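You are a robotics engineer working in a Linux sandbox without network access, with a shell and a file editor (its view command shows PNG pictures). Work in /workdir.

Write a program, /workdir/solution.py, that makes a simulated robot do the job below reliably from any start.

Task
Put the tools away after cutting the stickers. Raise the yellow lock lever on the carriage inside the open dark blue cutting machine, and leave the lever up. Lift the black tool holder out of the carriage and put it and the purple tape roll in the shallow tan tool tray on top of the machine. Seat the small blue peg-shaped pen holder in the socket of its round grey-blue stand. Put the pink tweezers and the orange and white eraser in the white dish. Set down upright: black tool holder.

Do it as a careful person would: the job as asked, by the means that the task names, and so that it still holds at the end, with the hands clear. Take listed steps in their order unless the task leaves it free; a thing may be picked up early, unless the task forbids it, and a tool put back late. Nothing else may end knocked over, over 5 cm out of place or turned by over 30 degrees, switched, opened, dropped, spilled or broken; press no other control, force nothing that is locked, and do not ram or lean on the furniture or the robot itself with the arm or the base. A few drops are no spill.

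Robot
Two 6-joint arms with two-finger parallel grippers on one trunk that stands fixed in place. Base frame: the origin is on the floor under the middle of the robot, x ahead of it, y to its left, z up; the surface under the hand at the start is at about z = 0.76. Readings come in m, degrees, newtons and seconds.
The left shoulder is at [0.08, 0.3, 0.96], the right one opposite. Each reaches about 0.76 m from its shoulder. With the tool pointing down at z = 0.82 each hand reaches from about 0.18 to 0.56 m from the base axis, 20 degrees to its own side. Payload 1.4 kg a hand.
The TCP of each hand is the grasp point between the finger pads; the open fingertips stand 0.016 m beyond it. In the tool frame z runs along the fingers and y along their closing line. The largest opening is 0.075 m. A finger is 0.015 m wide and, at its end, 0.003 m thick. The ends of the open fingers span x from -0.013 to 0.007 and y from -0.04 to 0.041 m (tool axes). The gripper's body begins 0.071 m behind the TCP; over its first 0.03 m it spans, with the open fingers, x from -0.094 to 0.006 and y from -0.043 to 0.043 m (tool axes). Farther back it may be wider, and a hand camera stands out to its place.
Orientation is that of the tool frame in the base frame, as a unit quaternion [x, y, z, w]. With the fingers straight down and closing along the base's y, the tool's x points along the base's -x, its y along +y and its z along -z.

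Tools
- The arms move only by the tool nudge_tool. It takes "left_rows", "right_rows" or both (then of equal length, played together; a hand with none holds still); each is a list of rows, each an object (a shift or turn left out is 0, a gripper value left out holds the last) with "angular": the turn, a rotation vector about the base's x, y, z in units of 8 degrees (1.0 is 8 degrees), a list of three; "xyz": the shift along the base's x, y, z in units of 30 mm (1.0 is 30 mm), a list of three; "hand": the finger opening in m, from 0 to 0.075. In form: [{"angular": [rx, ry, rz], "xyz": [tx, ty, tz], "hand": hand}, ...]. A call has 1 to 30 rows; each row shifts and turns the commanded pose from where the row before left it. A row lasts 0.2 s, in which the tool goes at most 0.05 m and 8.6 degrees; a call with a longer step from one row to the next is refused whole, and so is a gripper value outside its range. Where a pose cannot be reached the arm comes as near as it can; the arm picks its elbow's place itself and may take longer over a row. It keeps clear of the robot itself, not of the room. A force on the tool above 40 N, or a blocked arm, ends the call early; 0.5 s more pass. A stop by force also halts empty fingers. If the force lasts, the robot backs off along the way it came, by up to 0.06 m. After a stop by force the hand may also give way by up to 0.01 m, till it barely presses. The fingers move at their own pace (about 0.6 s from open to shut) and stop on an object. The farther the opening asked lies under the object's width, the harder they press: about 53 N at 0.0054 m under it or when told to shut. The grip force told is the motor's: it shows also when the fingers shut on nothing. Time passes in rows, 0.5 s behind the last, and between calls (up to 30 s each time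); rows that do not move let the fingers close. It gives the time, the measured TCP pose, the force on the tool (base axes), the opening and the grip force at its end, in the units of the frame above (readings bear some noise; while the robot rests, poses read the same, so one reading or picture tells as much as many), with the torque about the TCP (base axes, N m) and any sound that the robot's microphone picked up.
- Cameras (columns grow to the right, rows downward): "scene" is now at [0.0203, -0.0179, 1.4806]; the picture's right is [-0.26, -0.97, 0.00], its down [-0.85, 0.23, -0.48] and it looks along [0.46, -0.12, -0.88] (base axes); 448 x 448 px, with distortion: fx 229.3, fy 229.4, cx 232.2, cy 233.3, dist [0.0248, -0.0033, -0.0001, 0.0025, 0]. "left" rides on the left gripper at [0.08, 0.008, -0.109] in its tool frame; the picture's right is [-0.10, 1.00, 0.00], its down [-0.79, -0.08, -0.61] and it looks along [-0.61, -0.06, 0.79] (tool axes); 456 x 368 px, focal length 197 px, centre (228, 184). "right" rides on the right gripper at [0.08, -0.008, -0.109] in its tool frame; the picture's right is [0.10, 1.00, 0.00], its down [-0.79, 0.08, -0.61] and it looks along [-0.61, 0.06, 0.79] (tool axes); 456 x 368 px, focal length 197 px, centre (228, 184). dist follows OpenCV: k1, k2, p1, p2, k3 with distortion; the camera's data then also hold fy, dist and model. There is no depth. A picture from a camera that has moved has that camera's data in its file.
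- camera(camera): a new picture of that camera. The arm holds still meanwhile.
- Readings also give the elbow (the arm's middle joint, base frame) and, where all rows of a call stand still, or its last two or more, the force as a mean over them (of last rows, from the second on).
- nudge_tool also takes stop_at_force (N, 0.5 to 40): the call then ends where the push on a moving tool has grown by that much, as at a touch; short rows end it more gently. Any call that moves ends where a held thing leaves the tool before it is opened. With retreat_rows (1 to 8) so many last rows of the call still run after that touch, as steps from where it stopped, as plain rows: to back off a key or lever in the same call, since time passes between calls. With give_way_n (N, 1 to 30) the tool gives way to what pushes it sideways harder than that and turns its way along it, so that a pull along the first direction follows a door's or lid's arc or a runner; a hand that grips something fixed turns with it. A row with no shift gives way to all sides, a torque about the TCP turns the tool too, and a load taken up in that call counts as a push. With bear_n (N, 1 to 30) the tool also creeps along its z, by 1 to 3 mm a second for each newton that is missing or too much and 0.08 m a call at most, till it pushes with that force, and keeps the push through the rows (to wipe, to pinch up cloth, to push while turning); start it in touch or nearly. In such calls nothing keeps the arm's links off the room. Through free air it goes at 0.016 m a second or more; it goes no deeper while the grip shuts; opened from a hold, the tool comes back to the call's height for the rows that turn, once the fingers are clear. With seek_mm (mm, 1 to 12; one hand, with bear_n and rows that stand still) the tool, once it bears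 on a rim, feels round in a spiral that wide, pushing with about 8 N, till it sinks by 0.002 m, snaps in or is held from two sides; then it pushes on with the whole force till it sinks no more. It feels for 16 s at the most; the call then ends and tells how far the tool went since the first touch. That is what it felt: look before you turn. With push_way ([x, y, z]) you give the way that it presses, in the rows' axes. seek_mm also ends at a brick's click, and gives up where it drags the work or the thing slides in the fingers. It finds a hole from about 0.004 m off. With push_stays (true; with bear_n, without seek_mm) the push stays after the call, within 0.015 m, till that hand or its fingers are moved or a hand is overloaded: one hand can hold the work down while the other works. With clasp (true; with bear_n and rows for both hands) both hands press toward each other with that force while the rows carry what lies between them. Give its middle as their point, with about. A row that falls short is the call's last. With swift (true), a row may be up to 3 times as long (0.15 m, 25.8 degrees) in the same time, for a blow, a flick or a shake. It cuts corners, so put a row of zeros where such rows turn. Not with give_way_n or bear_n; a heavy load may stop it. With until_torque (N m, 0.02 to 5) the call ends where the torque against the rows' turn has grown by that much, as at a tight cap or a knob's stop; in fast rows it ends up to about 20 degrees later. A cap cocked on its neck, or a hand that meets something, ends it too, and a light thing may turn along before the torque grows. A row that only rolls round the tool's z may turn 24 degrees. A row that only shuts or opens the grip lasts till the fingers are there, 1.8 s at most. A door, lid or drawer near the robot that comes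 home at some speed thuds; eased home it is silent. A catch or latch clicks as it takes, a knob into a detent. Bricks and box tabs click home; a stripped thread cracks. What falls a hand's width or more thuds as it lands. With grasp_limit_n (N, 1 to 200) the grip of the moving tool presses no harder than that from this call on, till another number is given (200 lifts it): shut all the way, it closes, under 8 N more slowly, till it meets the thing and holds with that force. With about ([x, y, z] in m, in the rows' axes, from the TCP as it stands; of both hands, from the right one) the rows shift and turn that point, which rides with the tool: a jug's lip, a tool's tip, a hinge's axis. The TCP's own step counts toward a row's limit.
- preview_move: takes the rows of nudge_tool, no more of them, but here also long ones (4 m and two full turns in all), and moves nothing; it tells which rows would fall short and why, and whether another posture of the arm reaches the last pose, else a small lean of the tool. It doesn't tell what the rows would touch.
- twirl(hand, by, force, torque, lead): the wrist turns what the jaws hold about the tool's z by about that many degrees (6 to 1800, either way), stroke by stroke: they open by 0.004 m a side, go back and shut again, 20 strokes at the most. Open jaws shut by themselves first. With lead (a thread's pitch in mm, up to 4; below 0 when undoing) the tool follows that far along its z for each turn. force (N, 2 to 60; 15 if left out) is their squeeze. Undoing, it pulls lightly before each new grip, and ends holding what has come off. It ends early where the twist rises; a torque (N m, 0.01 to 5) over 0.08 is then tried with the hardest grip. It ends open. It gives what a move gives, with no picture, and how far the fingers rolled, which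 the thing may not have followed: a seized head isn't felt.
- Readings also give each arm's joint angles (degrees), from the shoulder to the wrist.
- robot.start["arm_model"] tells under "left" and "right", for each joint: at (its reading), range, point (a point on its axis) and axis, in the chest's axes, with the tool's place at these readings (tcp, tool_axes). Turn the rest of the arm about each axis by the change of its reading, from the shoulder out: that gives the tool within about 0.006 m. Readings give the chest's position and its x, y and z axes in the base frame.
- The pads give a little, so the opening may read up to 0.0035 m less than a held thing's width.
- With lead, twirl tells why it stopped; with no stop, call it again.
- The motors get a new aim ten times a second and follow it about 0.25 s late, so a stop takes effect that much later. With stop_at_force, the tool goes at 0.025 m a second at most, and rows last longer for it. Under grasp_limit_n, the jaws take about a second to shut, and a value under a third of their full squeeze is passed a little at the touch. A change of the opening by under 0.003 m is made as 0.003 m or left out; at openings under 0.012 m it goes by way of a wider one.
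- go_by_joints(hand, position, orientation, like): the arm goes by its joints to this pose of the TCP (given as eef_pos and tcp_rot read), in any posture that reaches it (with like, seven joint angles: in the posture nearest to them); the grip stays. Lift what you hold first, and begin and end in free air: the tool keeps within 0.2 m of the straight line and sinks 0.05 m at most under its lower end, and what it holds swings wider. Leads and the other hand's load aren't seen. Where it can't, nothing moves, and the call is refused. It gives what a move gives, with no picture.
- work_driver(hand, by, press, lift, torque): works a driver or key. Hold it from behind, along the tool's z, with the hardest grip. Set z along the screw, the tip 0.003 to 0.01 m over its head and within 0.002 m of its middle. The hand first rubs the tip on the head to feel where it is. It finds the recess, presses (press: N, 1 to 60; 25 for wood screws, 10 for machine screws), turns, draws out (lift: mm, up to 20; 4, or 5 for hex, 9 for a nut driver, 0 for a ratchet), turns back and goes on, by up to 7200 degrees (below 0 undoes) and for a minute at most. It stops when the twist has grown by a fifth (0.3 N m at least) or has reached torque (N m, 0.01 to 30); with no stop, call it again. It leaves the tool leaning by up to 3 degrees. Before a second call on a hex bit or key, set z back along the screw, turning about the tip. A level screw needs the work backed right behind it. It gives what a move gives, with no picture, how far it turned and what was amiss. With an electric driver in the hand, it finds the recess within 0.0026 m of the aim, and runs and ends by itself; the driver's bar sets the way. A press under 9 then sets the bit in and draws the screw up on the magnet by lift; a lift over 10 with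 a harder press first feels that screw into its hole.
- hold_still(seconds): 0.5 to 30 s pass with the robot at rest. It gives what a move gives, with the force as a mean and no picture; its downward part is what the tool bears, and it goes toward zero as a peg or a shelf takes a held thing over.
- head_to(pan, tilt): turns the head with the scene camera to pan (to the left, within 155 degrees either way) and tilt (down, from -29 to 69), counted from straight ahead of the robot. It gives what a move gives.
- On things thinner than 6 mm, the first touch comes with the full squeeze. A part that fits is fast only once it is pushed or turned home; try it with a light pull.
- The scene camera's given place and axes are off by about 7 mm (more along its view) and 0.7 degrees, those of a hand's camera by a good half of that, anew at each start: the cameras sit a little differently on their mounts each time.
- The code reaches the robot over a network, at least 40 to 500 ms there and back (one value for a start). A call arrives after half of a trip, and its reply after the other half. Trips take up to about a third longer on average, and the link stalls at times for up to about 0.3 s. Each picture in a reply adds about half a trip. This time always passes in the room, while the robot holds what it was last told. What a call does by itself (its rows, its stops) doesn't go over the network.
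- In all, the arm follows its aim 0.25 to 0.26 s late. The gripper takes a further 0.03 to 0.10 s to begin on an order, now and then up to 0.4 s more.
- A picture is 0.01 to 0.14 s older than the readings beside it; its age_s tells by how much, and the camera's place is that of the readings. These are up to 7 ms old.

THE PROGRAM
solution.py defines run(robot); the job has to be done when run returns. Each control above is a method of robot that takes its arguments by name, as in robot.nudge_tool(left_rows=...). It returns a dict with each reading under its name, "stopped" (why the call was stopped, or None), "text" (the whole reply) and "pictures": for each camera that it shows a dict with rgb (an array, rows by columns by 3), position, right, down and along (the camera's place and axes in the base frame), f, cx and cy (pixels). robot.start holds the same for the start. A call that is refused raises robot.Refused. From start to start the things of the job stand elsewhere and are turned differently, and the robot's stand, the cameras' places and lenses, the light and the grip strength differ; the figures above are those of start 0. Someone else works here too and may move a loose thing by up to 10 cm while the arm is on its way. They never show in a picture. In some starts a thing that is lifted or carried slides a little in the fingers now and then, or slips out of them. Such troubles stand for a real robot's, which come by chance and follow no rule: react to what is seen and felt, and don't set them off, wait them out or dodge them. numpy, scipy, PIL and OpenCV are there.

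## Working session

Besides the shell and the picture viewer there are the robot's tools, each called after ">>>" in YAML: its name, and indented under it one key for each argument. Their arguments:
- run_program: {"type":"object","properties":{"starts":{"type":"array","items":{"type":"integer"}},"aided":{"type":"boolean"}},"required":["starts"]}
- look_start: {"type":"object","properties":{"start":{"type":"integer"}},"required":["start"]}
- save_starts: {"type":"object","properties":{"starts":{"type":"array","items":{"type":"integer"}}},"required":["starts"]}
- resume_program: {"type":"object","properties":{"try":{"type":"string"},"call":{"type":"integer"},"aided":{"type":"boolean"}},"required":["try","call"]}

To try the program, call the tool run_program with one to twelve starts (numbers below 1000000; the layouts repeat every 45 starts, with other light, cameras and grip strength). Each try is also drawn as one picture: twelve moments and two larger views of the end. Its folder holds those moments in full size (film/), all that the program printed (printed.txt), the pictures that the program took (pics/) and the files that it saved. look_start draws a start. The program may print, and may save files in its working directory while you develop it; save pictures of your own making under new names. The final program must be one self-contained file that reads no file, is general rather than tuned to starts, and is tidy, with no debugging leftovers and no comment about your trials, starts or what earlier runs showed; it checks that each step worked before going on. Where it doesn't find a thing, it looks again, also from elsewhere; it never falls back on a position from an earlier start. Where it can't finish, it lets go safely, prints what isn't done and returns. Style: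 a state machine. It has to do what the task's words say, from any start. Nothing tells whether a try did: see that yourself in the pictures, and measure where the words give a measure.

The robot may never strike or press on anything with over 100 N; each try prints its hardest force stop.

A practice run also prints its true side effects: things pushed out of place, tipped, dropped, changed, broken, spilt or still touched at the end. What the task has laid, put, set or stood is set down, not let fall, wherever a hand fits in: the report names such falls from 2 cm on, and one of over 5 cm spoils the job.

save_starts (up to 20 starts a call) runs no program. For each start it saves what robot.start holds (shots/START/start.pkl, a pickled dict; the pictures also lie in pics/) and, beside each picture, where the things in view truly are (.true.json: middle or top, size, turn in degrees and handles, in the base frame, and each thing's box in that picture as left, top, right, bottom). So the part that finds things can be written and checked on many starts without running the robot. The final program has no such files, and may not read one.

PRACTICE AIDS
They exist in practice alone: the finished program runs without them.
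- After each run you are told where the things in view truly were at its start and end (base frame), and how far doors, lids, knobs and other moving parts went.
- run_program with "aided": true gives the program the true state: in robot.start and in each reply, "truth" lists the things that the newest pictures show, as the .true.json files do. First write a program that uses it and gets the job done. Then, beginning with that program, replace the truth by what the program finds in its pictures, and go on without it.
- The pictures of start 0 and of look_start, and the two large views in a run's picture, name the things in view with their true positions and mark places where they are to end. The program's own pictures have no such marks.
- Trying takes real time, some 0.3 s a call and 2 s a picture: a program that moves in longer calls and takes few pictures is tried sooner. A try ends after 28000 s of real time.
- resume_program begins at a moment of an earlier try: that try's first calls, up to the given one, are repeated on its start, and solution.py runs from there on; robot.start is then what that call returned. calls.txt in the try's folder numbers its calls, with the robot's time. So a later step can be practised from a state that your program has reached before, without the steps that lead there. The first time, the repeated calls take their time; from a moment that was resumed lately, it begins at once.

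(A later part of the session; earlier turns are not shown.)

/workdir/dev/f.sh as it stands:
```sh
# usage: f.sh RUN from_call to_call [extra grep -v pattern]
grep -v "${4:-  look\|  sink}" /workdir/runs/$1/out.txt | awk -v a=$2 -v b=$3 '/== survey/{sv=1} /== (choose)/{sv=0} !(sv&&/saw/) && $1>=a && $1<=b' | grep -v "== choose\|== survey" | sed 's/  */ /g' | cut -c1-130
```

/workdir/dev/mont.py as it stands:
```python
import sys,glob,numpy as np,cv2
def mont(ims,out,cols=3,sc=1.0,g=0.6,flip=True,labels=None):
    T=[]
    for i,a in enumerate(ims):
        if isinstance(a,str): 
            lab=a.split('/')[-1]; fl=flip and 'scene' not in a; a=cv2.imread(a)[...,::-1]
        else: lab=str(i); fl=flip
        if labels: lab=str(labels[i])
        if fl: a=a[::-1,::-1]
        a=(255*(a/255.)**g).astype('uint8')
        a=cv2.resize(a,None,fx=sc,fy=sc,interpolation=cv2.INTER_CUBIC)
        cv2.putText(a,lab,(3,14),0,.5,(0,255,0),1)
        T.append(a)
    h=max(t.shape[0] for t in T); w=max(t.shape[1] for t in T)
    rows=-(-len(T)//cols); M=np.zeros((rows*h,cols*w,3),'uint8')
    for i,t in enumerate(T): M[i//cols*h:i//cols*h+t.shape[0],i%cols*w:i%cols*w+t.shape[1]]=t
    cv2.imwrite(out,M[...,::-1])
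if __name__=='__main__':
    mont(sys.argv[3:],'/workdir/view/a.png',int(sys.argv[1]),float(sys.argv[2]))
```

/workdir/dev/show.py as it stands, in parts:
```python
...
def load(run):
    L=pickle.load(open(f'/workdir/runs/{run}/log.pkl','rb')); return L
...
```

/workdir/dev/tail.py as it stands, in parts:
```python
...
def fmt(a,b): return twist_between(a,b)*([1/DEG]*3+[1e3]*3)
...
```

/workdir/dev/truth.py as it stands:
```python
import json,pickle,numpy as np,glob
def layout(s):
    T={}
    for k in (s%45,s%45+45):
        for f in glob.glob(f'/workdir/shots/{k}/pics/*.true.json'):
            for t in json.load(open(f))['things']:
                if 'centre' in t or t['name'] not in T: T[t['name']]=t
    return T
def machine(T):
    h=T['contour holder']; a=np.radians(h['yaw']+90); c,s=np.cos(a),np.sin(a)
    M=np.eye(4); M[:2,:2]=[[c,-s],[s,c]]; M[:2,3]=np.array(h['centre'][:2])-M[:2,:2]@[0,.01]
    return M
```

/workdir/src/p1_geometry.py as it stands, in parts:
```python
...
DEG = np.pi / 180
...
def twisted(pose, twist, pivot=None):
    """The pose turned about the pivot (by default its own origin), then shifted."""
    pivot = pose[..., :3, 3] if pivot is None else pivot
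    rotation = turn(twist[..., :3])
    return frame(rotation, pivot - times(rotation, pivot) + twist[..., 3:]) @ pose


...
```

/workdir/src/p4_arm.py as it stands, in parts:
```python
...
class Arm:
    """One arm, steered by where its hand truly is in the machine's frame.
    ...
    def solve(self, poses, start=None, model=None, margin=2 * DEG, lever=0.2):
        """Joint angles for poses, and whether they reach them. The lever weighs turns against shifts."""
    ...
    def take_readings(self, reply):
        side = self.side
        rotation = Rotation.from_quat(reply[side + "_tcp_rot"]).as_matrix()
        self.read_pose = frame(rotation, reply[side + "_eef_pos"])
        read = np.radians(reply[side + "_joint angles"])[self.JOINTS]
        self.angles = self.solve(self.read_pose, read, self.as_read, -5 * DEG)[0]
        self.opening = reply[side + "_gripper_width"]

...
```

View /workdir/view/a.png

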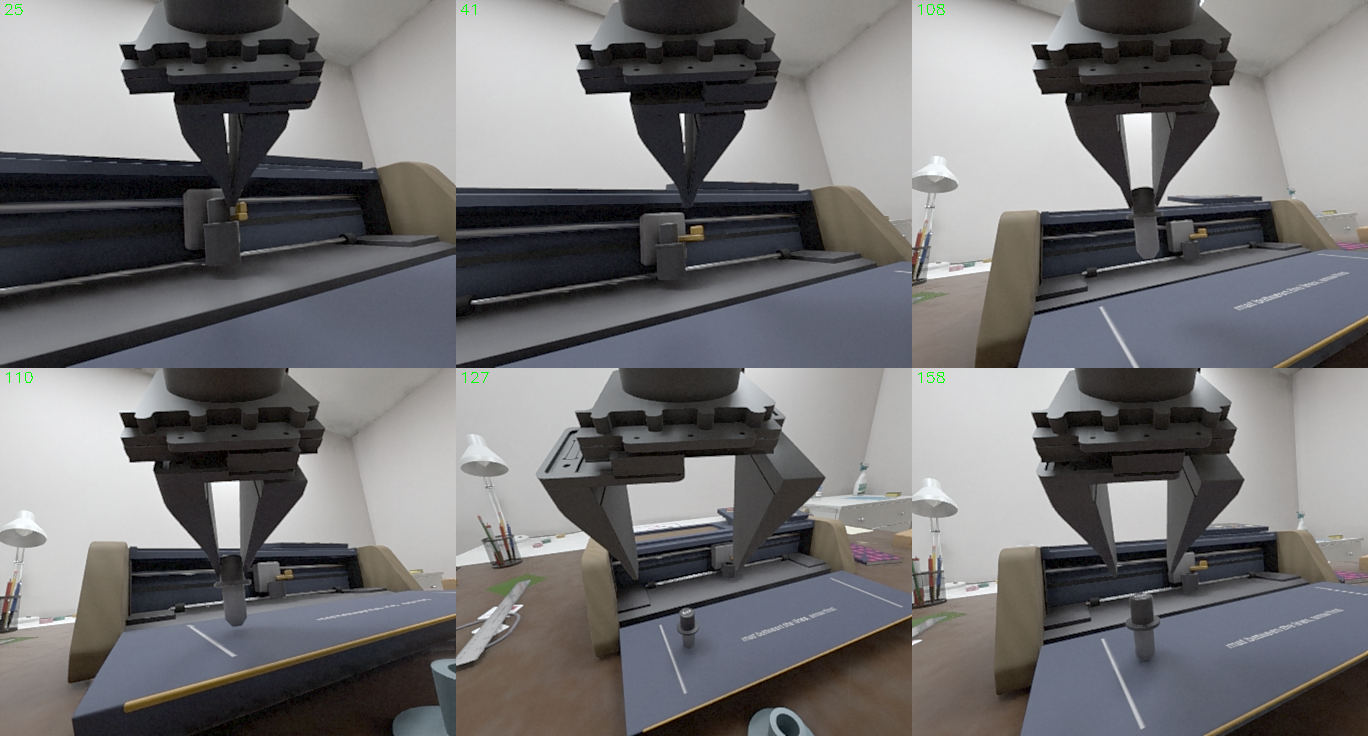

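View /workdir/runs/015_start12/film.png

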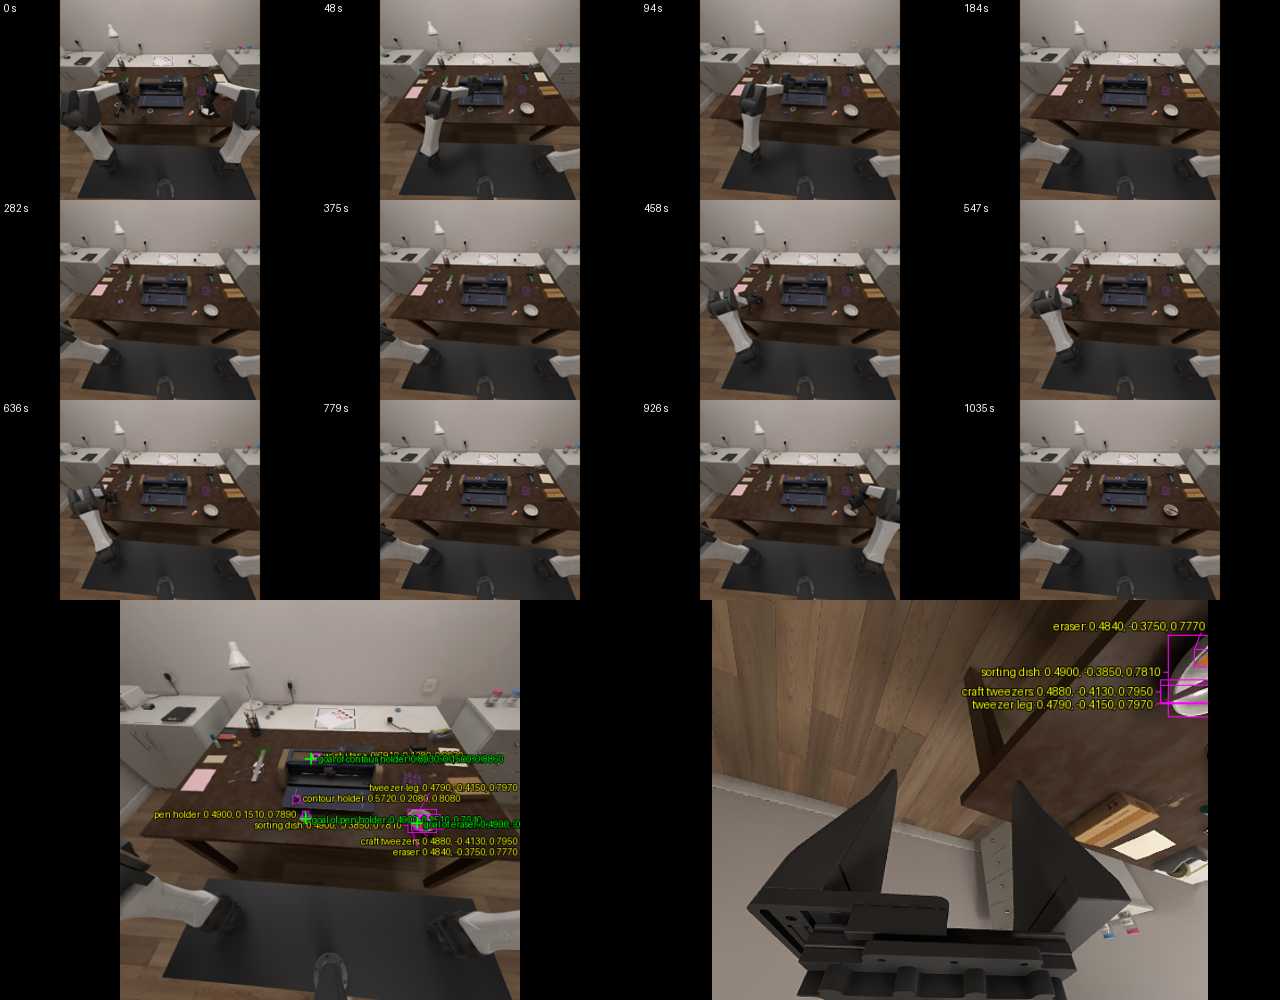

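```bash
cd /workdir && cat > dev/t19.py <<'E'
import pickle,sys,numpy as np
L=pickle.load(open(f'/workdir/runs/{sys.argv[1]}/log.pkl','rb'))
s=sys.argv[2]
for i in range(int(sys.argv[3]),int(sys.argv[4])+1):
    n,kw,o=L[i]
    if isinstance(o,str): print(i,n,o); continue
    if n!='camera': print(i,n[:5],len(kw.get(s+'_rows',[])),o[s+'_joint angles'],o[s+'_ft_force'],o[s+'_ft_torque'],o[s+'_gripper_width'],o['stopped'] or '')
E
python dev/t19.py 015_start12 left 21 33; python dev/t19.py 015_start12 left 50 54;  python dev/t19.py 015_start12 left 62 67; python dev/t19.py 015_start12 left 75 79; python dev/t19.py 015_start12 left 102 107; cat dev/sim.py
```

```text
21 nudge 3 [19.2, 66.1, 0.0, 54.2, -0.4, 87.8, 1.1] [-5.6, 0.9, 0.3] [0.03, -0.08, 0.05] 0.0 
22 nudge 3 [19.2, 66.0, 0.0, 54.6, 0.2, 88.2, 0.8] [6.3, -2.9, -1.0] [0.0, 0.07, 0.06] 0.0 
23 nudge 2 [19.2, 66.0, 0.0, 54.7, -0.7, 87.9, 1.0] [-7.1, 3.1, -0.1] [-0.05, -0.05, -0.05] 0.0 
24 nudge 4 [19.1, 68.9, 0.0, 48.6, 2.0, 87.9, 1.1] [-8.3, 2.3, 1.3] [0.02, -0.1, 0.02] 0.0 
26 nudge 3 [19.1, 69.1, 0.0, 48.2, 2.2, 87.9, 1.1] [-4.8, 0.6, 2.3] [0.03, -0.03, 0.04] 0.0 
27 nudge 3 [19.0, 69.5, 0.0, 47.5, 2.8, 87.5, 1.1] [-3.8, 0.3, 1.5] [0.05, -0.05, 0.1] 0.0 
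28 nudge 3 [19.1, 69.1, 0.0, 48.9, 2.5, 88.1, 1.1] [9.2, -3.3, -3.0] [-0.1, -0.1, -0.05] 0.0 
29 nudge 20 [21.2, 83.2, 0.0, 15.9, 21.8, 91.5, 2.2] [-1.2, 0.6, -1.1] [0.0, 0.05, 0.06] 0.0 stopped in row 20 (left hand): the force on the tool passed its limit at 40 N (the readings are from after the stop); the commanded pose is now the measured one
30 go_by 0 [21.3, 85.0, 0.0, 16.1, 23.2, 91.5, 2.1] [2.7, -1.5, -4.5] [0.05, 0.11, 0.04] 0.0 
31 nudge 9 [21.3, 68.3, 0.0, 43.7, 12.3, 91.6, 2.1] [-11.5, 4.4, -1.8] [-0.03, -0.1, -0.02] 0.0 
32 nudge 30 [-49.4, 18.4, 0.0, 79.7, 61.7, 90.2, 0.5] [5.1, 5.2, 2.7] [0.08, -0.01, 0.12] 0.0 
33 nudge 14 [-69.0, 4.3, 0.0, 94.9, 70.9, 89.9, -0.1] [0.8, 1.5, 0.2] [0.06, -0.01, 0.06] 0.0 
50 nudge 2 [19.4, 67.9, 0.0, 53.7, -4.4, 88.4, 1.2] [-2.9, 0.7, 1.5] [0.01, -0.01, -0.01] 0.0 
51 nudge 2 [19.4, 67.9, 0.0, 53.6, -4.4, 88.4, 1.2] [-3.6, 1.3, 0.8] [0.01, -0.01, 0.04] 0.0 
52 nudge 19 [21.5, 84.7, 0.0, 17.6, 21.2, 90.2, 1.9] [-12.3, 5.6, 6.8] [-0.21, -0.6, 0.02] 0.0 
53 nudge 12 [20.3, 56.0, 0.0, 73.8, -10.5, 89.2, 1.7] [-2.9, 1.5, -2.5] [-0.05, 0.08, 0.1] 0.0 
62 nudge 3 [19.3, 67.8, 0.0, 53.7, -4.5, 88.0, 1.3] [12.4, -4.9, -2.4] [0.07, 0.09, -0.01] 0.0 
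63 nudge 2 [19.3, 68.0, 0.0, 53.3, -4.0, 88.3, 1.2] [0.2, 0.5, 0.0] [-0.03, 0.0, -0.01] 0.0 
64 nudge 2 [19.3, 68.0, 0.0, 53.5, -4.0, 88.2, 1.1] [-0.6, -0.4, 2.0] [-0.02, 0.04, 0.03] 0.0 
65 nudge 19 [21.4, 87.4, 0.0, 19.7, 19.3, 90.1, 2.1] [-3.4, 2.4, -0.7] [0.05, 0.09, -0.03] 0.0 
66 nudge 18 [20.4, 55.7, 0.0, 74.2, -11.6, 89.3, 1.7] [-0.4, 0.7, -5.1] [-0.07, -0.08, 0.03] 0.0 
75 nudge 3 [19.3, 67.9, 0.0, 53.7, -4.6, 88.2, 1.2] [-7.9, 2.9, 2.7] [0.0, -0.05, 0.01] 0.0 
76 nudge 2 [19.3, 67.9, 0.0, 53.6, -4.6, 88.1, 1.2] [-3.0, -0.1, 1.2] [-0.01, -0.05, 0.03] 0.0 
77 nudge 2 [19.2, 67.9, 0.0, 53.5, -4.4, 88.1, 1.2] [-4.3, 0.7, 1.7] [0.01, -0.02, 0.04] 0.0 
78 nudge 19 [21.4, 87.5, 0.0, 18.9, 19.5, 90.1, 1.8] [-3.5, 1.8, -0.9] [0.02, 0.03, -0.03] 0.0 
79 nudge 18 [20.2, 55.6, 0.0, 74.4, -10.9, 88.9, 1.5] [-5.1, 0.8, -2.2] [-0.06, -0.07, 0.02] 0.0 
102 nudge 2 [18.3, 76.8, 0.0, 33.4, 9.9, 87.2, 0.6] [-11.9, 3.8, 0.6] [0.0, -0.03, 0.03] 0.0299 
103 nudge 2 [18.3, 77.3, 0.0, 32.1, 10.8, 87.2, 0.6] [-6.7, 2.2, 1.1] [0.03, -0.04, -0.01] 0.0299 
104 nudge 2 [18.4, 76.6, 0.0, 33.7, 9.7, 87.1, 0.6] [-5.6, 1.9, 0.4] [0.01, -0.05, -0.05] 0.0166 
105 nudge 12 [18.4, 76.2, 0.0, 30.4, 13.5, 87.0, 0.6] [2.2, -0.8, -1.9] [-0.03, -0.07, -0.01] 0.0166 
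106 nudge 18 [19.5, 60.0, 0.0, 55.9, 4.9, 88.0, 1.1] [7.0, -2.3, -1.2] [0.01, 0.04, -0.06] 0.0166 
107 nudge 22 [6.3, 30.0, 0.0, 112.3, -21.3, 76.4, -4.6] [1.0, -1.0, 2.8] [0.01, 0.07, 0.0] 0.0166 
"""Kinematic dry run of the job with ideal sight. usage: sim.py mode starts...  (mode: 0 plain, 1 things moved, 2 dropped anywhere)"""
from t12 import *
import core,io,contextlib,copy as _c
G_=core.__dict__
def simulate(s,mode,verbose=False):
    rng=np.random.default_rng(s*7+mode); A,th=world(s%45); B=A[0].base; S=pickle.load(open(f'/workdir/shots/{s%45}/start.pkl','rb'))
    class R:
        class Refused(Exception): pass
        start=S
        def head_to(s,**k): pass
        def camera(s,**k): return dict(pictures=dict(scene=S['pictures']['scene']))
    for k,p in ((TAPE,(-.2,.35)),(PEN,(-.25,.25)),(TWEEZERS,(-.3,-.15)),(ERASER,(-.3,-.3)),(DISH,(-.18,-.38))): th.setdefault(k,Sighting(k,frame(origin=[*p,.76]),.76,1))
    def free(k,p,r): return -.36<p[0] and (p[0]<-.203-r or abs(p[1])>.267+r) and all(apart(p,o.middle)>r+(.065 if o.kind is DISH else .05) for o in th.values() if o.kind is not k)
    def shove(k,lie):
        for _ in range(200):
            p=th[k].middle+yawed(rng.uniform(0,360))@[rng.uniform(.03,.1),0,0]
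            if free(k,p,.065 if k in(DISH,TWEEZERS) else .035):
                P=frame(yawed(rng.uniform(0,360) if k in(TWEEZERS,ERASER) or lie else 0),[*p[:2],.76])
                th[k]=Sighting(k,P@frame(turn([0,73*DEG,0]),[-.024,0,.0043]) if lie else P,.76,1); return
    if mode:
        for k in (TAPE,PEN,TWEEZERS,ERASER,STAND,DISH): shove(k,k is PEN and (mode==2 or not th[k].upright))
    job=Job(R()); log=[]; worst={}
    G_['trace']=lambda *a: log.append(' '.join(map(str,a)))
    G_['lever_angle']=lambda p,c: 75 if any('sweep' in l for l in log) else 0
    def setup(arm):
        true=rng.normal(size=21)*np.sqrt(np.diag(arm.doubt))*np.r_[np.ones(12),.3,.3,.5,np.zeros(6)]
        def follow(path,learn=True):
            if job.chore is LEVER and not learn: log.append('sweep')
            if job.located:
                keep=arm.errors; arm.errors=true; P=arm.as_true(np.array(path))[0]; arm.errors=keep
                obs=FURNITURE+[block(*b,B) for b in ROBOT_STAND]+[p for o in th.values() if o.kind is not job.chore and not(o.kind is TWEEZERS and job.chore is ERASER) for p in prisms(o)]
                g=gaps(P,hand_spheres(arm,arm.opening),obs); key=[l for l in log if l.startswith('==')][-1]
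                worst[key]=min(worst.get(key,1),g[:,8:].min()+.009*('grasp' in key or 'down' in key or 'aside' in key))
            arm.angles=arm.command=np.array(path)[-1]
        def look():
            arm.errors=true+rng.normal(size=21)*np.r_[np.full(6,.1*DEG),np.zeros(15)]; arm.oriented=True; return types.SimpleNamespace(pose=arm.pose@arm.mount,hand=True)
        def fingers(o,f=0):
            arm.opening=job.plan.load.grip.width if o==0 and job.chore is not LEVER else o
        arm.follow,arm.look,arm.fingers,arm.relax,arm.calibrate_camera=follow,look,fingers,lambda:0,lambda:True
    for a in job.arms: setup(a)
    def place(p):
        for a in job.arms: a.base=B
        x,y,_=apply(inverse(B),[-.15,0,0]); job.direction,job.located=np.arctan2(y,x)/DEG,True; return True
    def notice(k,p): job.things[k]=th[k]; return True
    lay=job.lay_down; dropped=[]
    def lay_down(b):
        lay(b); th[job.chore]=job.things[job.chore]; log.append('laid %s %s z%.0f'%(job.chore.name[:4],desc(job.release),th[job.chore].middle[2]*1e3))
    hover=job.hover
    def hover2(t):
        if mode==2 and job.chore is HOLDER and not dropped:
            dropped.append(1); job.arm.opening=0; p=[(-.04,rng.uniform(-.03,.05),.792),(rng.uniform(-.18,-.09),rng.uniform(-.1,.2),COVER_TOP),(.074,rng.uniform(.03,.17),TRAY_FLOOR),(-.26,rng.uniform(-.1,0),.76)][s%4]
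            th[HOLDER]=Sighting(HOLDER,frame(yawed(rng.uniform(0,360)),p)@frame(turn([0,73*DEG,0]),[-.024,0,.0043]),p[2],1); log.append('laid DROP %s hd %.0f'%(np.round(np.array(p)*1e3),heading_of(th[HOLDER].pose)))
        return hover(t)
    job.place_head_camera,job.notice,job.lay_down,job.hover=place,notice,lay_down,hover2; job.find_carriage=lambda:job.arm.look()
    job.is_placed=lambda k,p: [l for l in log if l.startswith('==')][-1].startswith('== check')
    t0=time.time()
    with contextlib.redirect_stdout(io.StringIO()): job.run()
    if verbose: print('\n'.join(log))
    bad=Counter(l[8:] for l in log if l.startswith('SETBACK') and 'no longer' not in l)
    out=[l[5:] if l.startswith('laid') else l[5]+l[l.rindex(' '):] for l in log if l.startswith(('laid','plan'))]
    print(s,'OK' if len(job.done)==6 else 'FAIL','%.0fs'%(time.time()-t0),' '.join(out) if verbose or os.environ.get('V') else [o for o in out if 'DROP' in o] or '',dict(bad) or '',{k[3:]:round(v*1e3) for k,v in worst.items() if v<-.003} or '','aside %d'%sum('== put_aside' in l for l in log),'stretch %.0f'%max([0]+[max(map(float,l.split('[')[1].strip(']').split()[:3])) for l in log if 'stretch' in l]),flush=True)
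import os
for s in sys.argv[2:]: simulate(int(s.rstrip('v')),int(sys.argv[1]),s.endswith('v'))
```

```bash
cd /workdir && dev/f.sh 015_start12 197 345 "xxxx" | grep -v "look left True\|travelled" | head -110
```

```text
197 466 SETBACK the fingers did not get the tape roll
197 466 == recover tape roll
201 476 == approach tape roll
203 484 saw tape roll 0.94 [-170 471 768] hd 0 err [1.7 1.1]
203 484 plan left 10/57/r12
206 489 look left False 0.59 22 [0. 0. 0. 0. 0. 0.]
206 489 saw tape roll 0.94 [-169 473 768] hd 0 err [3. 3.5]
206 489 == grasp tape roll
208 492 look left False 0.68 26 [0. 0. 0. 0. 0. 0.]
208 492 saw tape roll 0.90 [-164 476 768] hd 0 err [7.6 6.4]
213 500 sink [ 0.2 -0.4 0. 0.7 0.4 2.3]
214 502 sink [ 0.2 -0.5 -0.1 2. 1.2 4.9]
215 503 closing [ 0.3 -0.6 -0.2 3. 0.7 1. ]
216 506 closed 22.1 [ 0.7 -1.7 -0.5 7.1 0.8 4.8]
217 509 SLIDE? tool xyz, tilt [42. -4.2 15.3 -0.8] w 0.0
217 509 == carry tape roll
217 509 SETBACK the tape roll is no longer in the fingers
217 509 == recover tape roll
220 515 == approach tape roll
223 524 saw tape roll 0.93 [-178 478 768] hd 0 err [1.1 1.3]
223 524 plan left 10/57/r12
226 530 look left False 0.66 21 [0. 0. 0. 0. 0. 0.]
226 530 saw tape roll 0.94 [-176 480 768] hd 0 err [2.6 3.3]
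226 530 == grasp tape roll
228 533 look left False 0.61 22 [0. 0. 0. 0. 0. 0.]
228 533 saw tape roll 0.91 [-172 480 768] hd 0 err [7. 3.4]
231 539 sink [ 0.2 -0.3 -0.2 1.3 0.3 1.9]
232 541 sink [ 0.5 -0.9 -0.1 2.7 0.8 4.8]
233 542 closing [ 0.5 -1. -0.2 3.3 1.1 0.4]
234 547 closed 0.0 [ 1. -2.2 -0.3 6.7 2.2 4.5]
235 548 SETBACK the fingers did not get the tape roll
235 548 == recover tape roll
239 558 == approach tape roll
241 566 saw tape roll 0.94 [-187 488 768] hd 0 err [0.6 1.8]
241 566 plan left -50/57/r12
244 571 look left False 0.50 21 [0. 0. 0. 0. 0. 0.]
244 571 saw tape roll 0.89 [-189 486 768] hd 0 err [-1.3 0.5]
244 571 == grasp tape roll
246 574 look left False 0.45 13 [0. 0. 0. 0. 0. 0.]
246 574 saw tape roll 0.81 [-184 481 768] hd 0 err [ 3.6 -5.3]
254 587 sink [-0. -0.1 0. -1. -0.1 4.4]
255 589 closing [-0. -0.3 0.1 -1.2 0.7 2.7]
256 592 SETBACK the left arm was stopped: stopped in row 1 (left hand): the held thing left the tool; the commanded pose is now th
256 592 == recover tape roll
257 593 reset [-0.2 0.1 -0.1 0.2 -0.4 -0. ]
261 602 == approach tape roll
264 611 saw tape roll 0.95 [-186 502 768] hd 0 err [0.6 1. ]
264 611 plan left -0/35
267 618 saw tape roll 0.94 [-186 502 768] hd 0 err [0.9 0.7]
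267 618 == grasp tape roll
269 621 look left False 0.60 24 [0. 0. 0. 0. 0. 0.]
269 621 saw tape roll 0.93 [-186 502 768] hd 0 err [1.4 1. ]
274 630 sink [-0.1 0.1 0.1 -0.5 -0.2 1.9]
275 632 sink [-0.1 0.1 0.1 -0.5 -0.1 4.8]
276 633 closing [ 0.2 -0.3 0.2 0. 0.8 0.5]
277 636 closed 45.0 [ 0.2 -0.2 0.2 0.2 0.1 0.2]
278 639 == carry tape roll
278 639 == put_aside tape roll
279 646 SLIDE? tool xyz, tilt [-0.4 3.7 -2.4 0.5] w 45.0
281 647 load err [ 0.3 -3.9 -2.4] tilt est 0.5 true 1 w 45.0
286 656 sink [-0. 0.1 -0.1 -0.7 -0.3 0.9]
287 657 sink [-0. -0. -0.1 -0.4 -0.9 3.7]
295 676 == approach tape roll
298 691 saw tape roll 0.93 [-291 -1 768] hd 0 err [-0.2 -0.7]
298 691 plan left -50/57/r12
301 696 saw tape roll 0.95 [-291 1 768] hd 0 err [0.4 0.7]
301 696 == grasp tape roll
303 699 look left False 0.54 92 [0. 0. 0. 0. 0. 0.]
303 699 saw tape roll 0.96 [-293 3 768] hd 0 err [-1.9 2.7]
307 707 sink [-0.1 -0.3 0.2 0.9 -0.3 0.7]
308 708 sink [-0.3 -0.4 0.1 1.9 -0.4 3.4]
309 710 sink [-0.6 -0.8 -0.3 1.3 -2.5 6.1]
310 712 closing [-0.6 -0.9 -0.3 1.5 -2.8 -1.3]
311 714 closed 45.5 [-0.6 -0.9 -0.3 1.7 -2.9 -1.2]
312 716 == carry tape roll
314 727 SLIDE? tool xyz, tilt [ 1.6 -2.6 -7.7 -1. ] w 45.5
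315 727 load err [ 8.2 -0.7 1.1] tilt est 26.0 true 25 w 45.5
315 727 == set_down tape roll
315 727 stretch [0.6 2.6 0.1 0.5 0.1 0. ]
316 730 SLIDE? tool xyz, tilt [-33.7 10.3 -6.5 3.7] w 45.5
316 730 stretch [0.6 2.6 0.1 0.6 0.4 0. ]
317 732 SLIDE? tool xyz, tilt [ 5.3 3.4 -11. -1.4] w 45.5
317 732 stretch [0.6 2.6 0.1 0.6 0.4 0. ]
318 736 SLIDE? tool xyz, tilt [ 4.5 3.1 -14.6 8.4] w 45.5
318 736 stretch [0.6 2.6 0.1 0.6 0.4 0. ]
319 738 stretch [0.6 2.4 0.1 0.5 0.2 0. ]
320 740 sink [-0.8 -3.6 -0.2 0.4 -1.1 5.3]
324 748 SETBACK the left arm was stopped: stopped in row 6 (left hand): the arm was blocked; the commanded pose is now the measure
324 748 == recover tape roll
325 749 reset [ 0. -0.1 2.2 -0.4 0.1 0. ]
329 759 == approach tape roll
332 768 saw tape roll 0.76 [ 73 74 894] hd 0 err [11. -3.9]
332 768 SETBACK there is no way to take the tape roll
332 768 == recover tape roll
336 779 == approach tape roll
339 789 saw tape roll 0.79 [ 72 76 894] hd 0 err [10. -2.]
339 789 SETBACK there is no way to take the tape roll
339 789 == recover tape roll
343 799 == approach pen holder
```

```bash
cd /workdir && cat dev/core.py dev/t12.py | head -60; python dev/t19.py 015_start12 left 312 326; python - <<'E'
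import pickle
L=pickle.load(open('/workdir/runs/015_start12/log.pkl','rb'))
for i in (52,65,316,319): print(i,L[i][2]['text'][:900]); print()
E
```

```text
import glob,sys,pickle
sys.path.insert(0,'/workdir/dev')
for f in sorted(glob.glob('/workdir/src/p*.py')): exec(compile(open(f).read(),f,'exec'))
exec(open('/workdir/dev/tail.py').read())
from truth import layout,machine
from mont import mont
np.set_printoptions(precision=2,suppress=True,linewidth=170)
def views(run):
    L=pickle.load(open(run+'/log.pkl','rb')); V=[]; last=dict(L[0][2]); cast={}
    for i,(n,kw,o) in enumerate(L[1:]):
        last.update(o)
        if n=='camera':
            h=kw['camera']; raw=o['pictures'][h]; cast.setdefault(h,colour_cast(raw['rgb']))
            d=dict(h=h,raw=raw,pic=Picture(raw,cast[h]),tag=o.get('tag'),truth={t['name']:t for t in o.get('truth',[])},call=i+1)
            if h!='scene':
                d['tool']=frame(Rotation.from_quat(last[h+'_tcp_rot']).as_matrix(),last[h+'_eef_pos']); d['w']=last[h+'_gripper_width']; d['q']=np.radians(last[h+'_joint angles'])[[0,1,3,4,5,6]]
            V.append(d)
    return V,L[0][2]
def rgb_of(pic):
    l,a,b=np.moveaxis(pic.layers,-1,0); g=l-(a+b)/3; return np.clip(np.dstack([g+a,g,g+b]),0,255)
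def draw(pic,items,sc=2,g=.6):
    a=(255*(rgb_of(pic)/255.)**g).astype('uint8'); a[pic.blind]=a[pic.blind]*.7; a=cv2.resize(a,None,fx=sc,fy=sc,interpolation=cv2.INTER_CUBIC)
    for body,cam in items:
        e,P,q,n,ok=find_edges(body,pic,cam,2); uv=pic.pixels(P,cam); good=ok&(np.linalg.norm(q-uv,axis=1)<1.2)
        for u,k in zip(uv,good): cv2.circle(a,tuple(((u+.5)*sc).astype(int)),1,(0,255,0) if k else (255,0,0),-1)
    return a
from core import *
import time,types
K={'contour holder':HOLDER,'washi tape':TAPE,'pen holder':PEN,'craft tweezers':TWEEZERS,'eraser':ERASER,'holder stand':STAND,'sorting dish':DISH}
def world(s):
    T=layout(s); B=inverse(machine(T)); S=pickle.load(open(f'/workdir/shots/{s}/start.pkl','rb')); r=types.SimpleNamespace(start=S); A=[Arm(r,h) for h in('left','right')]
    for a in A: a.base=B
    th={}
    for n,k in K.items():
        t=T.get(n,{})
        if k is STAND: th[k]=Sighting(k,frame(origin=[-.239,.1,.76]),.76,1); continue
        if 'centre' not in t: continue
        P=B@frame(yawed(t['yaw']),[*t['centre'][:2],.804 if k is HOLDER else .76])
        if t['tilt']>45: P=P@frame(yawed(60))@frame(turn([0,73*DEG,0]),[-.024,0,.0043])
        th[k]=Sighting(k,P,.804 if k is HOLDER else .76,1)
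    return A,th
def desc(P): 
    z=P[:3,2]; h=np.degrees(np.arctan2(-P[0,1],P[1,1])); l=np.degrees(np.arctan2(z[:2]@[np.cos(h*DEG),np.sin(h*DEG)],-z[2])); return '%d/%d'%(h,l)+('/r%d'%np.degrees(np.arcsin(P[2,1])) if abs(P[2,1])>.05 else '')
if __name__=='__main__':
  for s in map(int,sys.argv[1:]):
    A,th=world(s); t0=time.time(); out=[]
    for k in (HOLDER,TAPE,PEN,TWEEZERS,ERASER):
        if k not in th or (k in(TWEEZERS,ERASER) and DISH not in th): out.append('-'); continue
        obs=lambda skip:FURNITURE+[block(*b,A[0].base) for b in ROBOT_STAND]+[p for o in th.values() if o.kind not in skip for p in prisms(o)]
        G=goals(k,th); o2=obs([k]+[TWEEZERS]*(k is ERASER)); pl=plan_grasp(A,th[k],G,obs([k]),o2)
        if pl is None: out.append(k.name+' NONE'); continue
        a=pl.arm; P=th[k].pose@pl.tool; c,Q=plan_release(a,pl.load,G,o2)
        out.append('%s%d %s(%.0f)>%s(%.0f)'%(a.side[0],(SLEEVE_GRIPS if k is HOLDER else GRIPS[k]).index(pl.load.grip),desc(P),rate(a,P[None],pl.load.grip.opening,obs([k]))[0],desc(Q),c)+(' z%.0f'%((Q@pl.load.pose)[2,3]*1e3) if k in(ERASER,TWEEZERS) else '')); th[k]=Sighting(k,Q@pl.load.pose,.76,1)
    print(s,' | '.join(out),'%.0fs'%(time.time()-t0),flush=True)
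312 nudge 9 [29.5, 26.5, 0.0, 134.6, -33.8, 77.6, -19.8] [2.1, -1.1, -3.0] [-0.06, -0.07, -0.03] 0.0455 
313 nudge 30 [15.9, 64.5, 0.0, 45.5, -4.2, 87.1, -11.4] [-8.5, 1.5, -0.3] [-0.02, -0.03, -0.04] 0.0455 
314 nudge 11 [13.4, 75.3, 0.0, 27.4, -1.3, 88.9, -9.6] [-1.6, -0.3, 2.8] [0.02, 0.01, 0.0] 0.0455 
316 nudge 8 [13.1, 86.2, 0.0, 19.4, -5.9, 88.7, -10.2] [6.2, -2.1, -1.6] [-0.02, 0.19, 0.01] 0.0455 
317 nudge 6 [13.1, 85.3, 0.0, 18.9, -5.5, 88.8, -9.9] [-2.7, 0.3, 0.4] [0.02, -0.03, 0.02] 0.0455 
318 nudge 4 [13.1, 85.5, 0.0, 20.1, -8.1, 88.9, -9.9] [9.1, -2.0, -3.1] [0.06, 0.05, 0.01] 0.0455 
319 nudge 6 [13.1, 84.9, 0.0, 20.4, -7.0, 88.9, -9.9] [4.8, -0.6, -0.4] [0.0, -0.03, 0.01] 0.0452 
320 nudge 7 [13.2, 86.7, 0.0, 18.3, -7.6, 88.9, -9.9] [-5.7, 1.7, 2.1] [-0.01, -0.07, -0.03] 0.0452 
321 nudge 2 [13.2, 86.6, 0.0, 19.3, -9.0, 88.9, -10.0] [6.2, -1.4, -2.0] [0.02, 0.09, -0.01] 0.0452 
322 nudge 2 [13.2, 86.7, 0.0, 19.1, -8.2, 88.9, -10.0] [0.8, 0.3, -0.6] [0.01, -0.03, -0.02] 0.0533 
323 nudge 6 [13.3, 71.6, 0.0, 41.9, -22.9, 88.9, -10.0] [-7.6, 2.0, 2.1] [-0.08, -0.12, -0.01] 0.053 
324 nudge 6 [13.2, 62.1, 0.0, 59.8, -28.9, 88.8, -9.7] [-9.2, 1.9, -1.2] [-0.02, -0.06, -0.02] 0.0533 stopped in row 6 (left hand): the arm was blocked; the commanded pose is now the measured one
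325 go_by 0 [13.2, 61.9, 0.0, 62.0, -29.2, 88.8, -9.7] [-10.3, 2.9, 0.3] [0.01, -0.06, 0.0] 0.0533 
326 nudge 30 [-65.8, 6.8, 0.0, 92.9, 67.4, 89.8, -0.3] [4.4, 5.1, 1.7] [-0.02, 0.01, 0.01] 0.0533 
52 t: 118.7
left_eef_pos: [0.7214, 0.0389, 0.8217]
left_tcp_rot: [0.148, 0.868, -0.094, 0.464]
left_ft_force: [-12.3, 5.6, 6.8]
left_ft_torque: [-0.21, -0.6, 0.02]
left_gripper_width: 0.0
left_gripper_force: 0.3
left_joint angles: [21.5, 84.7, 0.0, 17.6, 21.2, 90.2, 1.9]
left_elbow: [0.3229, 0.1961, 0.984]
right_eef_pos: [0.1813, -0.5631, 0.9994]
right_tcp_rot: [0.538, 0.839, -0.046, 0.071]
right_ft_force: [0.2, 0.5, -0.7]
right_ft_torque: [-0.02, 0.02, -0.01]
right_gripper_width: 0.0749
right_gripper_force: 0.0
right_joint angles: [-65.2, 4.6, 0.0, 94.5, 71.2, 90.1, 0.1]
right_elbow: [0.077, -0.3379, 1.2229]
left joints allow a turn about the tool's z of: [40.0, -30.0]
chest position: [-0.0004, 0.0002, 0.96]
chest axes: [[1.0, 0.0, 0.0005], [0.0, 1.0, -0.0002], [-0.0005, 0.0002, 1.0]]
head pan, tilt: [4.0, 53.9]
stops so far: 1, the hardest at 40 N

65 t: 140.9
left_eef_pos: [0.7137, 0.0424, 0.7795]
left_tcp_rot: [0.149, 0.88, -0.091, 0.441]
left_ft_force: [-3.4, 2.4, -0.7]
left_ft_torque: [0.05, 0.09, -0.03]
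left_gripper_width: 0.0
left_gripper_force: 0.1
left_joint angles: [21.4, 87.4, 0.0, 19.7, 19.3, 90.1, 2.1]
left_elbow: [0.324, 0.1971, 0.972]
right_eef_pos: [0.1813, -0.5631, 0.9994]
right_tcp_rot: [0.538, 0.839, -0.046, 0.071]
right_ft_force: [0.1, 0.3, -0.3]
right_ft_torque: [-0.02, 0.03, 0.01]
right_gripper_width: 0.0749
right_gripper_force: 0.0
right_joint angles: [-65.2, 4.6, 0.0, 94.5, 71.2, 90.1, 0.1]
right_elbow: [0.077, -0.3379, 1.2229]
left joints allow a turn about the tool's z of: [120.0, -110.0]
chest position: [0.0, 0.0001, 0.96]
chest axes: [[1.0, 0.0, 0.0], [0.0, 1.0, 0.0], [0.0, 0.0, 1.0]]
head pan, tilt: [4.0, 53.9]
stops so far: 1, the hardest at 40 N

316 t: 729.9
left_eef_pos: [0.8061, 0.1301, 0.8859]
left_tcp_rot: [0.162, 0.747, -0.025, 0.644]
left_ft_force: [6.2, -2.1, -1.6]
left_ft_torque: [-0.02, 0.19, 0.01]
left_gripper_width: 0.0455
left_gripper_force: 15.9
left_joint angles: [13.1, 86.2, 0.0, 19.4, -5.9, 88.7, -10.2]
left_elbow: [0.336, 0.2358, 0.977]
right_eef_pos: [0.1812, -0.5632, 0.9993]
right_tcp_rot: [0.538, 0.838, -0.046, 0.071]
right_ft_force: [0.5, 0.6, 0.2]
right_ft_torque: [0.02, -0.01, 0.02]
right_gripper_width: 0.0749
right_gripper_force: 0.0
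right_joint angles: [-65.2, 4.7, 0.0, 94.5, 71.2, 90.1, 0.1]
right_elbow: [0.077, -0.3379, 1.2229]
left joints allow a turn about the tool's z of: [100.0, -120.0]
chest position: [0.0, 0.0001, 0.96]
chest axes: [[1.0, 0.0, 0.0], [0.0, 1.0, 0.0], [0.0, 0.0, 1.0]]
head pan, tilt: [4.0, 53.9]
stops so far: 1, the hardest at 40 N

319 t: 738.1
left_eef_pos: [0.8077, 0.1297, 0.8986]
left_tcp_rot: [0.157, 0.74, -0.027, 0.654]
left_ft_force: [4.8, -0.6, -0.4]
left_ft_torque: [0.0, -0.03, 0.01]
left_gripper_width: 0.0452
left_gripper_force: 16.1
left_joint angles: [13.1, 84.9, 0.0, 20.4, -7.0, 88.9, -9.9]
left_elbow: [0.336, 0.2359, 0.9829]
right_eef_pos: [0.1811, -0.5632, 0.9993]
right_tcp_rot: [0.538, 0.838, -0.046, 0.071]
right_ft_force: [0.7, 0.5, -0.7]
right_ft_torque: [0.03, 0.01, -0.01]
right_gripper_width: 0.0749
right_gripper_force: 0.0
right_joint angles: [-65.3, 4.7, 0.0, 94.5, 71.2, 90.1, 0.1]
right_elbow: [0.077, -0.3379, 1.2229]
left joints allow a turn about the tool's z of: [100.0, -120.0]
chest position: [0.0, 0.0001, 0.96]
chest axes: [[1.0, 0.0, 0.0], [0.0, 1.0, 0.0], [0.0, 0.0, 1.0]]
head pan, tilt: [4.0, 53.9]
stops so far: 1, the hardest at 40 N
```

```bash
cd /workdir/dev && cat > t20.py <<'E'
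from t12 import *
L=pickle.load(open(f'/workdir/runs/{sys.argv[1]}/log.pkl','rb')); s=sys.argv[2]
a=Arm(types.SimpleNamespace(start=L[0][2]),s); P=a.read_pose.copy(); q=a.angles
show=set(map(int,sys.argv[3:]))
for i,(n,kw,o) in enumerate(L[1:],1):
    if isinstance(o,str) or n in('camera','head_to'): continue
    qs=[]
    for r in kw.get(s+'_rows',[]):
        P=twisted(P,np.r_[np.array(r.get('angular',[0,0,0]))*8*DEG,np.array(r.get('xyz',[0,0,0]))*.03]); q,ok=a.solve(P,q,a.as_read,-5*DEG); qs.append(q[2]/DEG)
    a.take_readings(o)
    if i in show or (not show and a.angles[2]<30*DEG): print(i,'cmd',q/DEG,'act-cmd',(a.angles-q)/DEG,fmt(P,a.read_pose)[3:],np.round(qs[-6:]))
    if o['stopped'] or n=='go_by_joints': P=a.read_pose.copy(); q=a.angles
E
python t20.py 015_start12 left 28 29 30 31 51 52 53 64 65 66 78 103 105 313 314 316 317 318 319 320 321 322 323 324; for r in 015_start2 015_start25 014_start26 014_start12; do for s in left right; do echo $r $s; python t20.py $r $s | head -8; done; done
```

```text
28 cmd [18.89 68.79 48.81  3.03 88.21  1.21] act-cmd [ 0.22  0.36  0.05 -0.39 -0.11 -0.1 ] [-0.87 -2.73 -3.34] [48. 49. 49.]
29 cmd [21.46 87.88 13.86 15.52 90.02  2.3 ] act-cmd [-0.18 -3.62 -0.02  7.29  1.47 -0.13] [-8.85 10.6  20.62] [15. 14. 14. 14. 14. 14.]
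30 cmd [21.28 84.26 13.84 22.82 91.49  2.17] act-cmd [ 0.01  0.81  2.2   0.37  0.05 -0.06] [ -7.9   3.2 -27.4] []
31 cmd [21.28 70.22 42.17 14.67 91.86  2.13] act-cmd [-0.01 -1.96  1.69 -2.49 -0.33 -0.02] [ 4.78 -2.78 17.75] [34. 36. 39. 41. 42. 42.]
51 cmd [19.18 70.69 52.72 -2.06 88.1   0.87] act-cmd [ 0.19 -2.74  0.91 -2.4   0.21  0.23] [ 8.49 -4.92 33.38] [53. 53.]
52 cmd [21.64 89.96 13.77 17.48 89.94  2.03] act-cmd [-0.14 -5.41  4.11  3.56  0.37 -0.04] [-6.48  5.58 23.5 ] [29. 26. 23. 19. 14. 14.]
53 cmd [20.08 56.72 73.36 -9.99 88.92  1.07] act-cmd [ 0.24 -0.67  0.37 -0.5   0.32  0.62] [ 0.23 -2.49  6.41] [65. 68. 70. 72. 73. 73.]
64 cmd [19.21 70.41 53.7  -2.89 88.54  0.74] act-cmd [ 0.16 -2.38 -0.36 -1.05 -0.25  0.41] [ 8.74 -6.23 34.13] [54. 54.]
65 cmd [21.65 89.77 13.77 17.17 90.39  2.12] act-cmd [-0.24 -2.36  5.82  2.29 -0.28  0.02] [-15.82   8.52 -21.98] [30. 27. 23. 20. 14. 14.]
66 cmd [20.04 90.5  -3.   41.47 88.79  0.97] act-cmd [  0.34 -34.78  77.19 -53.02   0.5    0.67] [ 0.32 -3.25  5.96] [-3. -3. -3. -3. -3. -3.]
78 cmd [21.6  89.92 13.73 17.15 89.95  2.03] act-cmd [-0.24 -2.48  5.37  2.28  0.08 -0.21] [-13.5    8.94 -17.24] [-3.  0.  3.  6. 10. 14.]
103 cmd [18.48 80.14 31.36 12.71 87.51  0.55] act-cmd [-0.16 -2.69  0.37 -1.64 -0.2   0.07] [10.09 -2.   34.77] [32. 31.]
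105 cmd [18.48 76.3  31.02 15.59 87.42  0.55] act-cmd [-0.14 -0.06 -0.74 -1.97 -0.46  0.14] [ 7.65 -2.21 12.58] [32. 32. 31. 31. 31. 31.]
313 cmd [ 15.63  64.64  46.42  -5.65  87.09 -10.8 ] act-cmd [ 0.25 -0.1  -1.01  1.47 -0.13 -0.53] [-1.1  -2.98  4.01] [63. 59. 56. 52. 49. 46.]
314 cmd [13.07 74.12 31.37 -4.19 88.87 -9.23] act-cmd [ 0.39  1.38 -4.33  3.04  0.07 -0.45] [ 0.51 -4.87  6.52] [35. 34. 33. 32. 32. 31.]
316 cmd [ 12.83  84.35  21.44  -7.94  88.36 -10.04] act-cmd [ 0.31  2.07 -2.44  2.26  0.34 -0.19] [ -2.43  -2.59 -15.46] [24. 22. 22. 22. 21. 21.]
317 cmd [12.83 84.41 21.65 -7.63 88.72 -9.49] act-cmd [ 0.27  0.93 -2.87  2.2   0.08 -0.42] [-0.45 -3.09  3.32] [22. 22. 21. 21. 21. 22.]
318 cmd [12.83 84.55 21.67 -7.6  88.72 -9.55] act-cmd [ 0.23  0.82 -1.45 -0.48  0.2  -0.38] [ 1.38 -2.58  3.48] [22. 21. 21. 22.]
319 cmd [12.83 84.46 21.71 -7.57 88.35 -9.57] act-cmd [ 0.31  0.73 -1.76  0.69  0.45 -0.22] [ 0.29 -2.86  2.62] [22. 21. 21. 21. 21. 22.]
320 cmd [12.83 85.74 21.56 -8.35 88.35 -9.88] act-cmd [ 0.38  1.57 -4.53  1.48  0.54 -0.06] [ 2.03 -4.03 11.74] [22. 21. 21. 21. 21. 22.]
321 cmd [13.16 85.   22.   -9.89 88.79 -9.73] act-cmd [ 0.04  2.08 -3.58  1.27  0.14 -0.18] [ 1.21 -0.3  -2.  ] [22. 22.]
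322 cmd [13.16 85.   22.   -9.89 88.79 -9.73] act-cmd [ 0.04  1.97 -3.59  2.15  0.04 -0.27] [ 0.21 -0.3  -4.  ] [22. 22.]
323 cmd [ 13.16  73.14  42.16 -18.5   88.75  -9.73] act-cmd [ 0.09 -1.49 -0.35 -4.36  0.11 -0.26] [ 5.49 -1.96 40.21] [27. 32. 36. 39. 41. 42.]
324 cmd [ 13.16  60.88  57.35 -28.46  88.75  -9.73] act-cmd [ 0.08  1.2   2.34 -0.23  0.06  0.08] [ -4.67   0.15 -33.74] [45. 46. 50. 53. 56. 57.]
015_start2 left
015_start2 right
230 cmd [-16.7   77.58  30.03  30.5   60.76 -44.13] act-cmd [ 0.08 -0.2  -1.38  0.48  0.51  0.36] [ 3.69 -1.43 10.05] [33. 32. 31. 31. 30.]
231 cmd [-16.7   77.63  30.62  29.49  60.81 -44.06] act-cmd [ 0.07  1.84 -2.32  1.8   0.35  0.22] [-2.53  0.69 -9.44] [30. 30. 31. 31.]
232 cmd [-16.7   76.45  30.47  29.71  60.81 -44.06] act-cmd [ 0.04  1.96 -2.98  2.07  0.02 -0.01] [-1.23  0.73 -6.78] [30. 30. 30. 31. 31. 30.]
233 cmd [-16.3   82.52  23.42  32.    61.52 -43.5 ] act-cmd [-0.16  2.81 -6.45  3.61 -0.22 -0.14] [ 1.24 -1.73  3.45] [28. 27. 26. 25. 24. 23.]
234 cmd [-16.3   81.81  24.88  29.66  60.84 -44.02] act-cmd [-0.1   2.79 -6.74  3.    0.5   0.3 ] [ 4.34 -3.82  6.62] [20. 21. 23. 24. 25. 25.]
235 cmd [-16.4   84.56  18.23  32.61  61.35 -43.72] act-cmd [ 0.03 -0.3   0.69 -0.24  0.1  -0.01] [-0.5  0.2 -0.7] [22. 18.]
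236 cmd [-16.4   84.56  18.23  32.61  61.35 -43.72] act-cmd [-0.04 -0.66  1.95 -1.42  0.2   0.03] [-0.  -1.  -2.5] [18. 18.]
237 cmd [-16.4   84.56  18.23  32.61  61.35 -43.72] act-cmd [-0.04 -1.46  2.18 -1.14  0.17  0.09] [ 0.5 -1.1  4.4] [18. 18.]
015_start25 left
015_start25 right
014_start26 left
014_start26 right
268 cmd [ 6.59 55.67 27.07 40.78 81.58 -3.39] act-cmd [-0.04 -0.8   0.96 -0.18 -0.21 -0.06] [-1.82 -0.13  2.44] [35. 33. 31. 29. 28. 27.]
014_start12 left
19 cmd [19.09 78.07 24.44 27.23 87.82  0.82] act-cmd [ 0.24  3.26 -5.15  3.58  0.26  0.31] [ -3.81  -1.12 -10.97] [41. 37. 34. 30. 26. 24.]
21 cmd [19.15 76.48 25.58 26.67 87.78  0.79] act-cmd [ 0.12 -0.99  0.64 -1.45  0.14  0.08] [ 3.96 -2.55 11.05] [22. 23. 24. 25. 25. 26.]
22 cmd [19.15 77.85 24.58 27.11 87.78  1.24] act-cmd [ 0.14 -0.12 -0.8   0.47  0.12 -0.21] [ 0.76 -1.5   5.8 ] [25. 25. 25. 25. 25. 25.]
23 cmd [19.15 76.71 25.42 26.81 87.78  1.24] act-cmd [ 0.11  0.11  0.04  0.07  0.02 -0.07] [-0.95 -0.95 -1.77] [25. 25.]
43 cmd [18.94 78.73 25.37 22.53 87.63  0.83] act-cmd [ 0.24  1.15 -0.62  0.6   0.07  0.23] [ -3.45  -1.9  -10.78] [35. 32. 28. 25.]
45 cmd [18.89 77.72 25.83 22.39 87.89  0.83] act-cmd [ 0.18 -0.42  0.57 -0.99  0.02  0.12] [ 1.28 -2.81  3.68] [25. 25. 26. 26. 26. 26.]
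46 cmd [18.89 78.51 25.5  22.42 87.57  0.83] act-cmd [ 0.2  -0.39  1.18 -0.46  0.32  0.11] [-1.86 -1.   -2.72] [26. 26. 26. 26.]
47 cmd [18.91 78.43 25.36 22.54 87.64  0.83] act-cmd [ 0.18 -0.4   1.14 -0.94  0.27  0.2 ] [-0.33 -1.57 -0.94] [26. 26. 26. 25.]
014_start12 right
```

```bash
cd /workdir && cp -r src src_bak3 && cat > solution.py <<'E'
import numpy as np
from scipy.spatial.transform import Rotation as R
def run(robot):
    s=robot.start; p=np.array(s['left_eef_pos'])
    def go(d,ang=(0,0,0),n=1):
        nonlocal p
        o=robot.nudge_tool(left_rows=[dict(xyz=list(np.array(d)/.03/n),angular=list(np.array(ang)/8/n))]*n)
        p=p+d
        if o['stopped']: p=np.array(o['left_eef_pos'])
        print(np.round(p,3),np.round((np.array(o['left_eef_pos'])-p)*1e3),[o['left_joint angles'][i] for i in(1,3,4)],np.round(o['left_ft_force']),'lean %.1f'%np.degrees(np.arccos(-R.from_quat(o['left_tcp_rot']).as_matrix()[2,2])),(o['stopped'] or '')[:80])
    go([0,0,.08],n=4); go(np.array([.70,.3,.97])-p,(0,-65,0),n=20)
    for i in range(16):
        go([.006,0,0],n=3)
        if i in(8,11,14): print(robot.preview_move(left_rows=[dict(xyz=[.2,0,0])])['text'][:300].replace('\n',' '))
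    for i in range(5): go([-.012,0,0],n=4)
    go([.05,0,0],n=12); go([-.05,0,0],n=12); go([.04,0,0],n=4); go([-.04,0,0],n=4)
E
```

```text
(no output)
```

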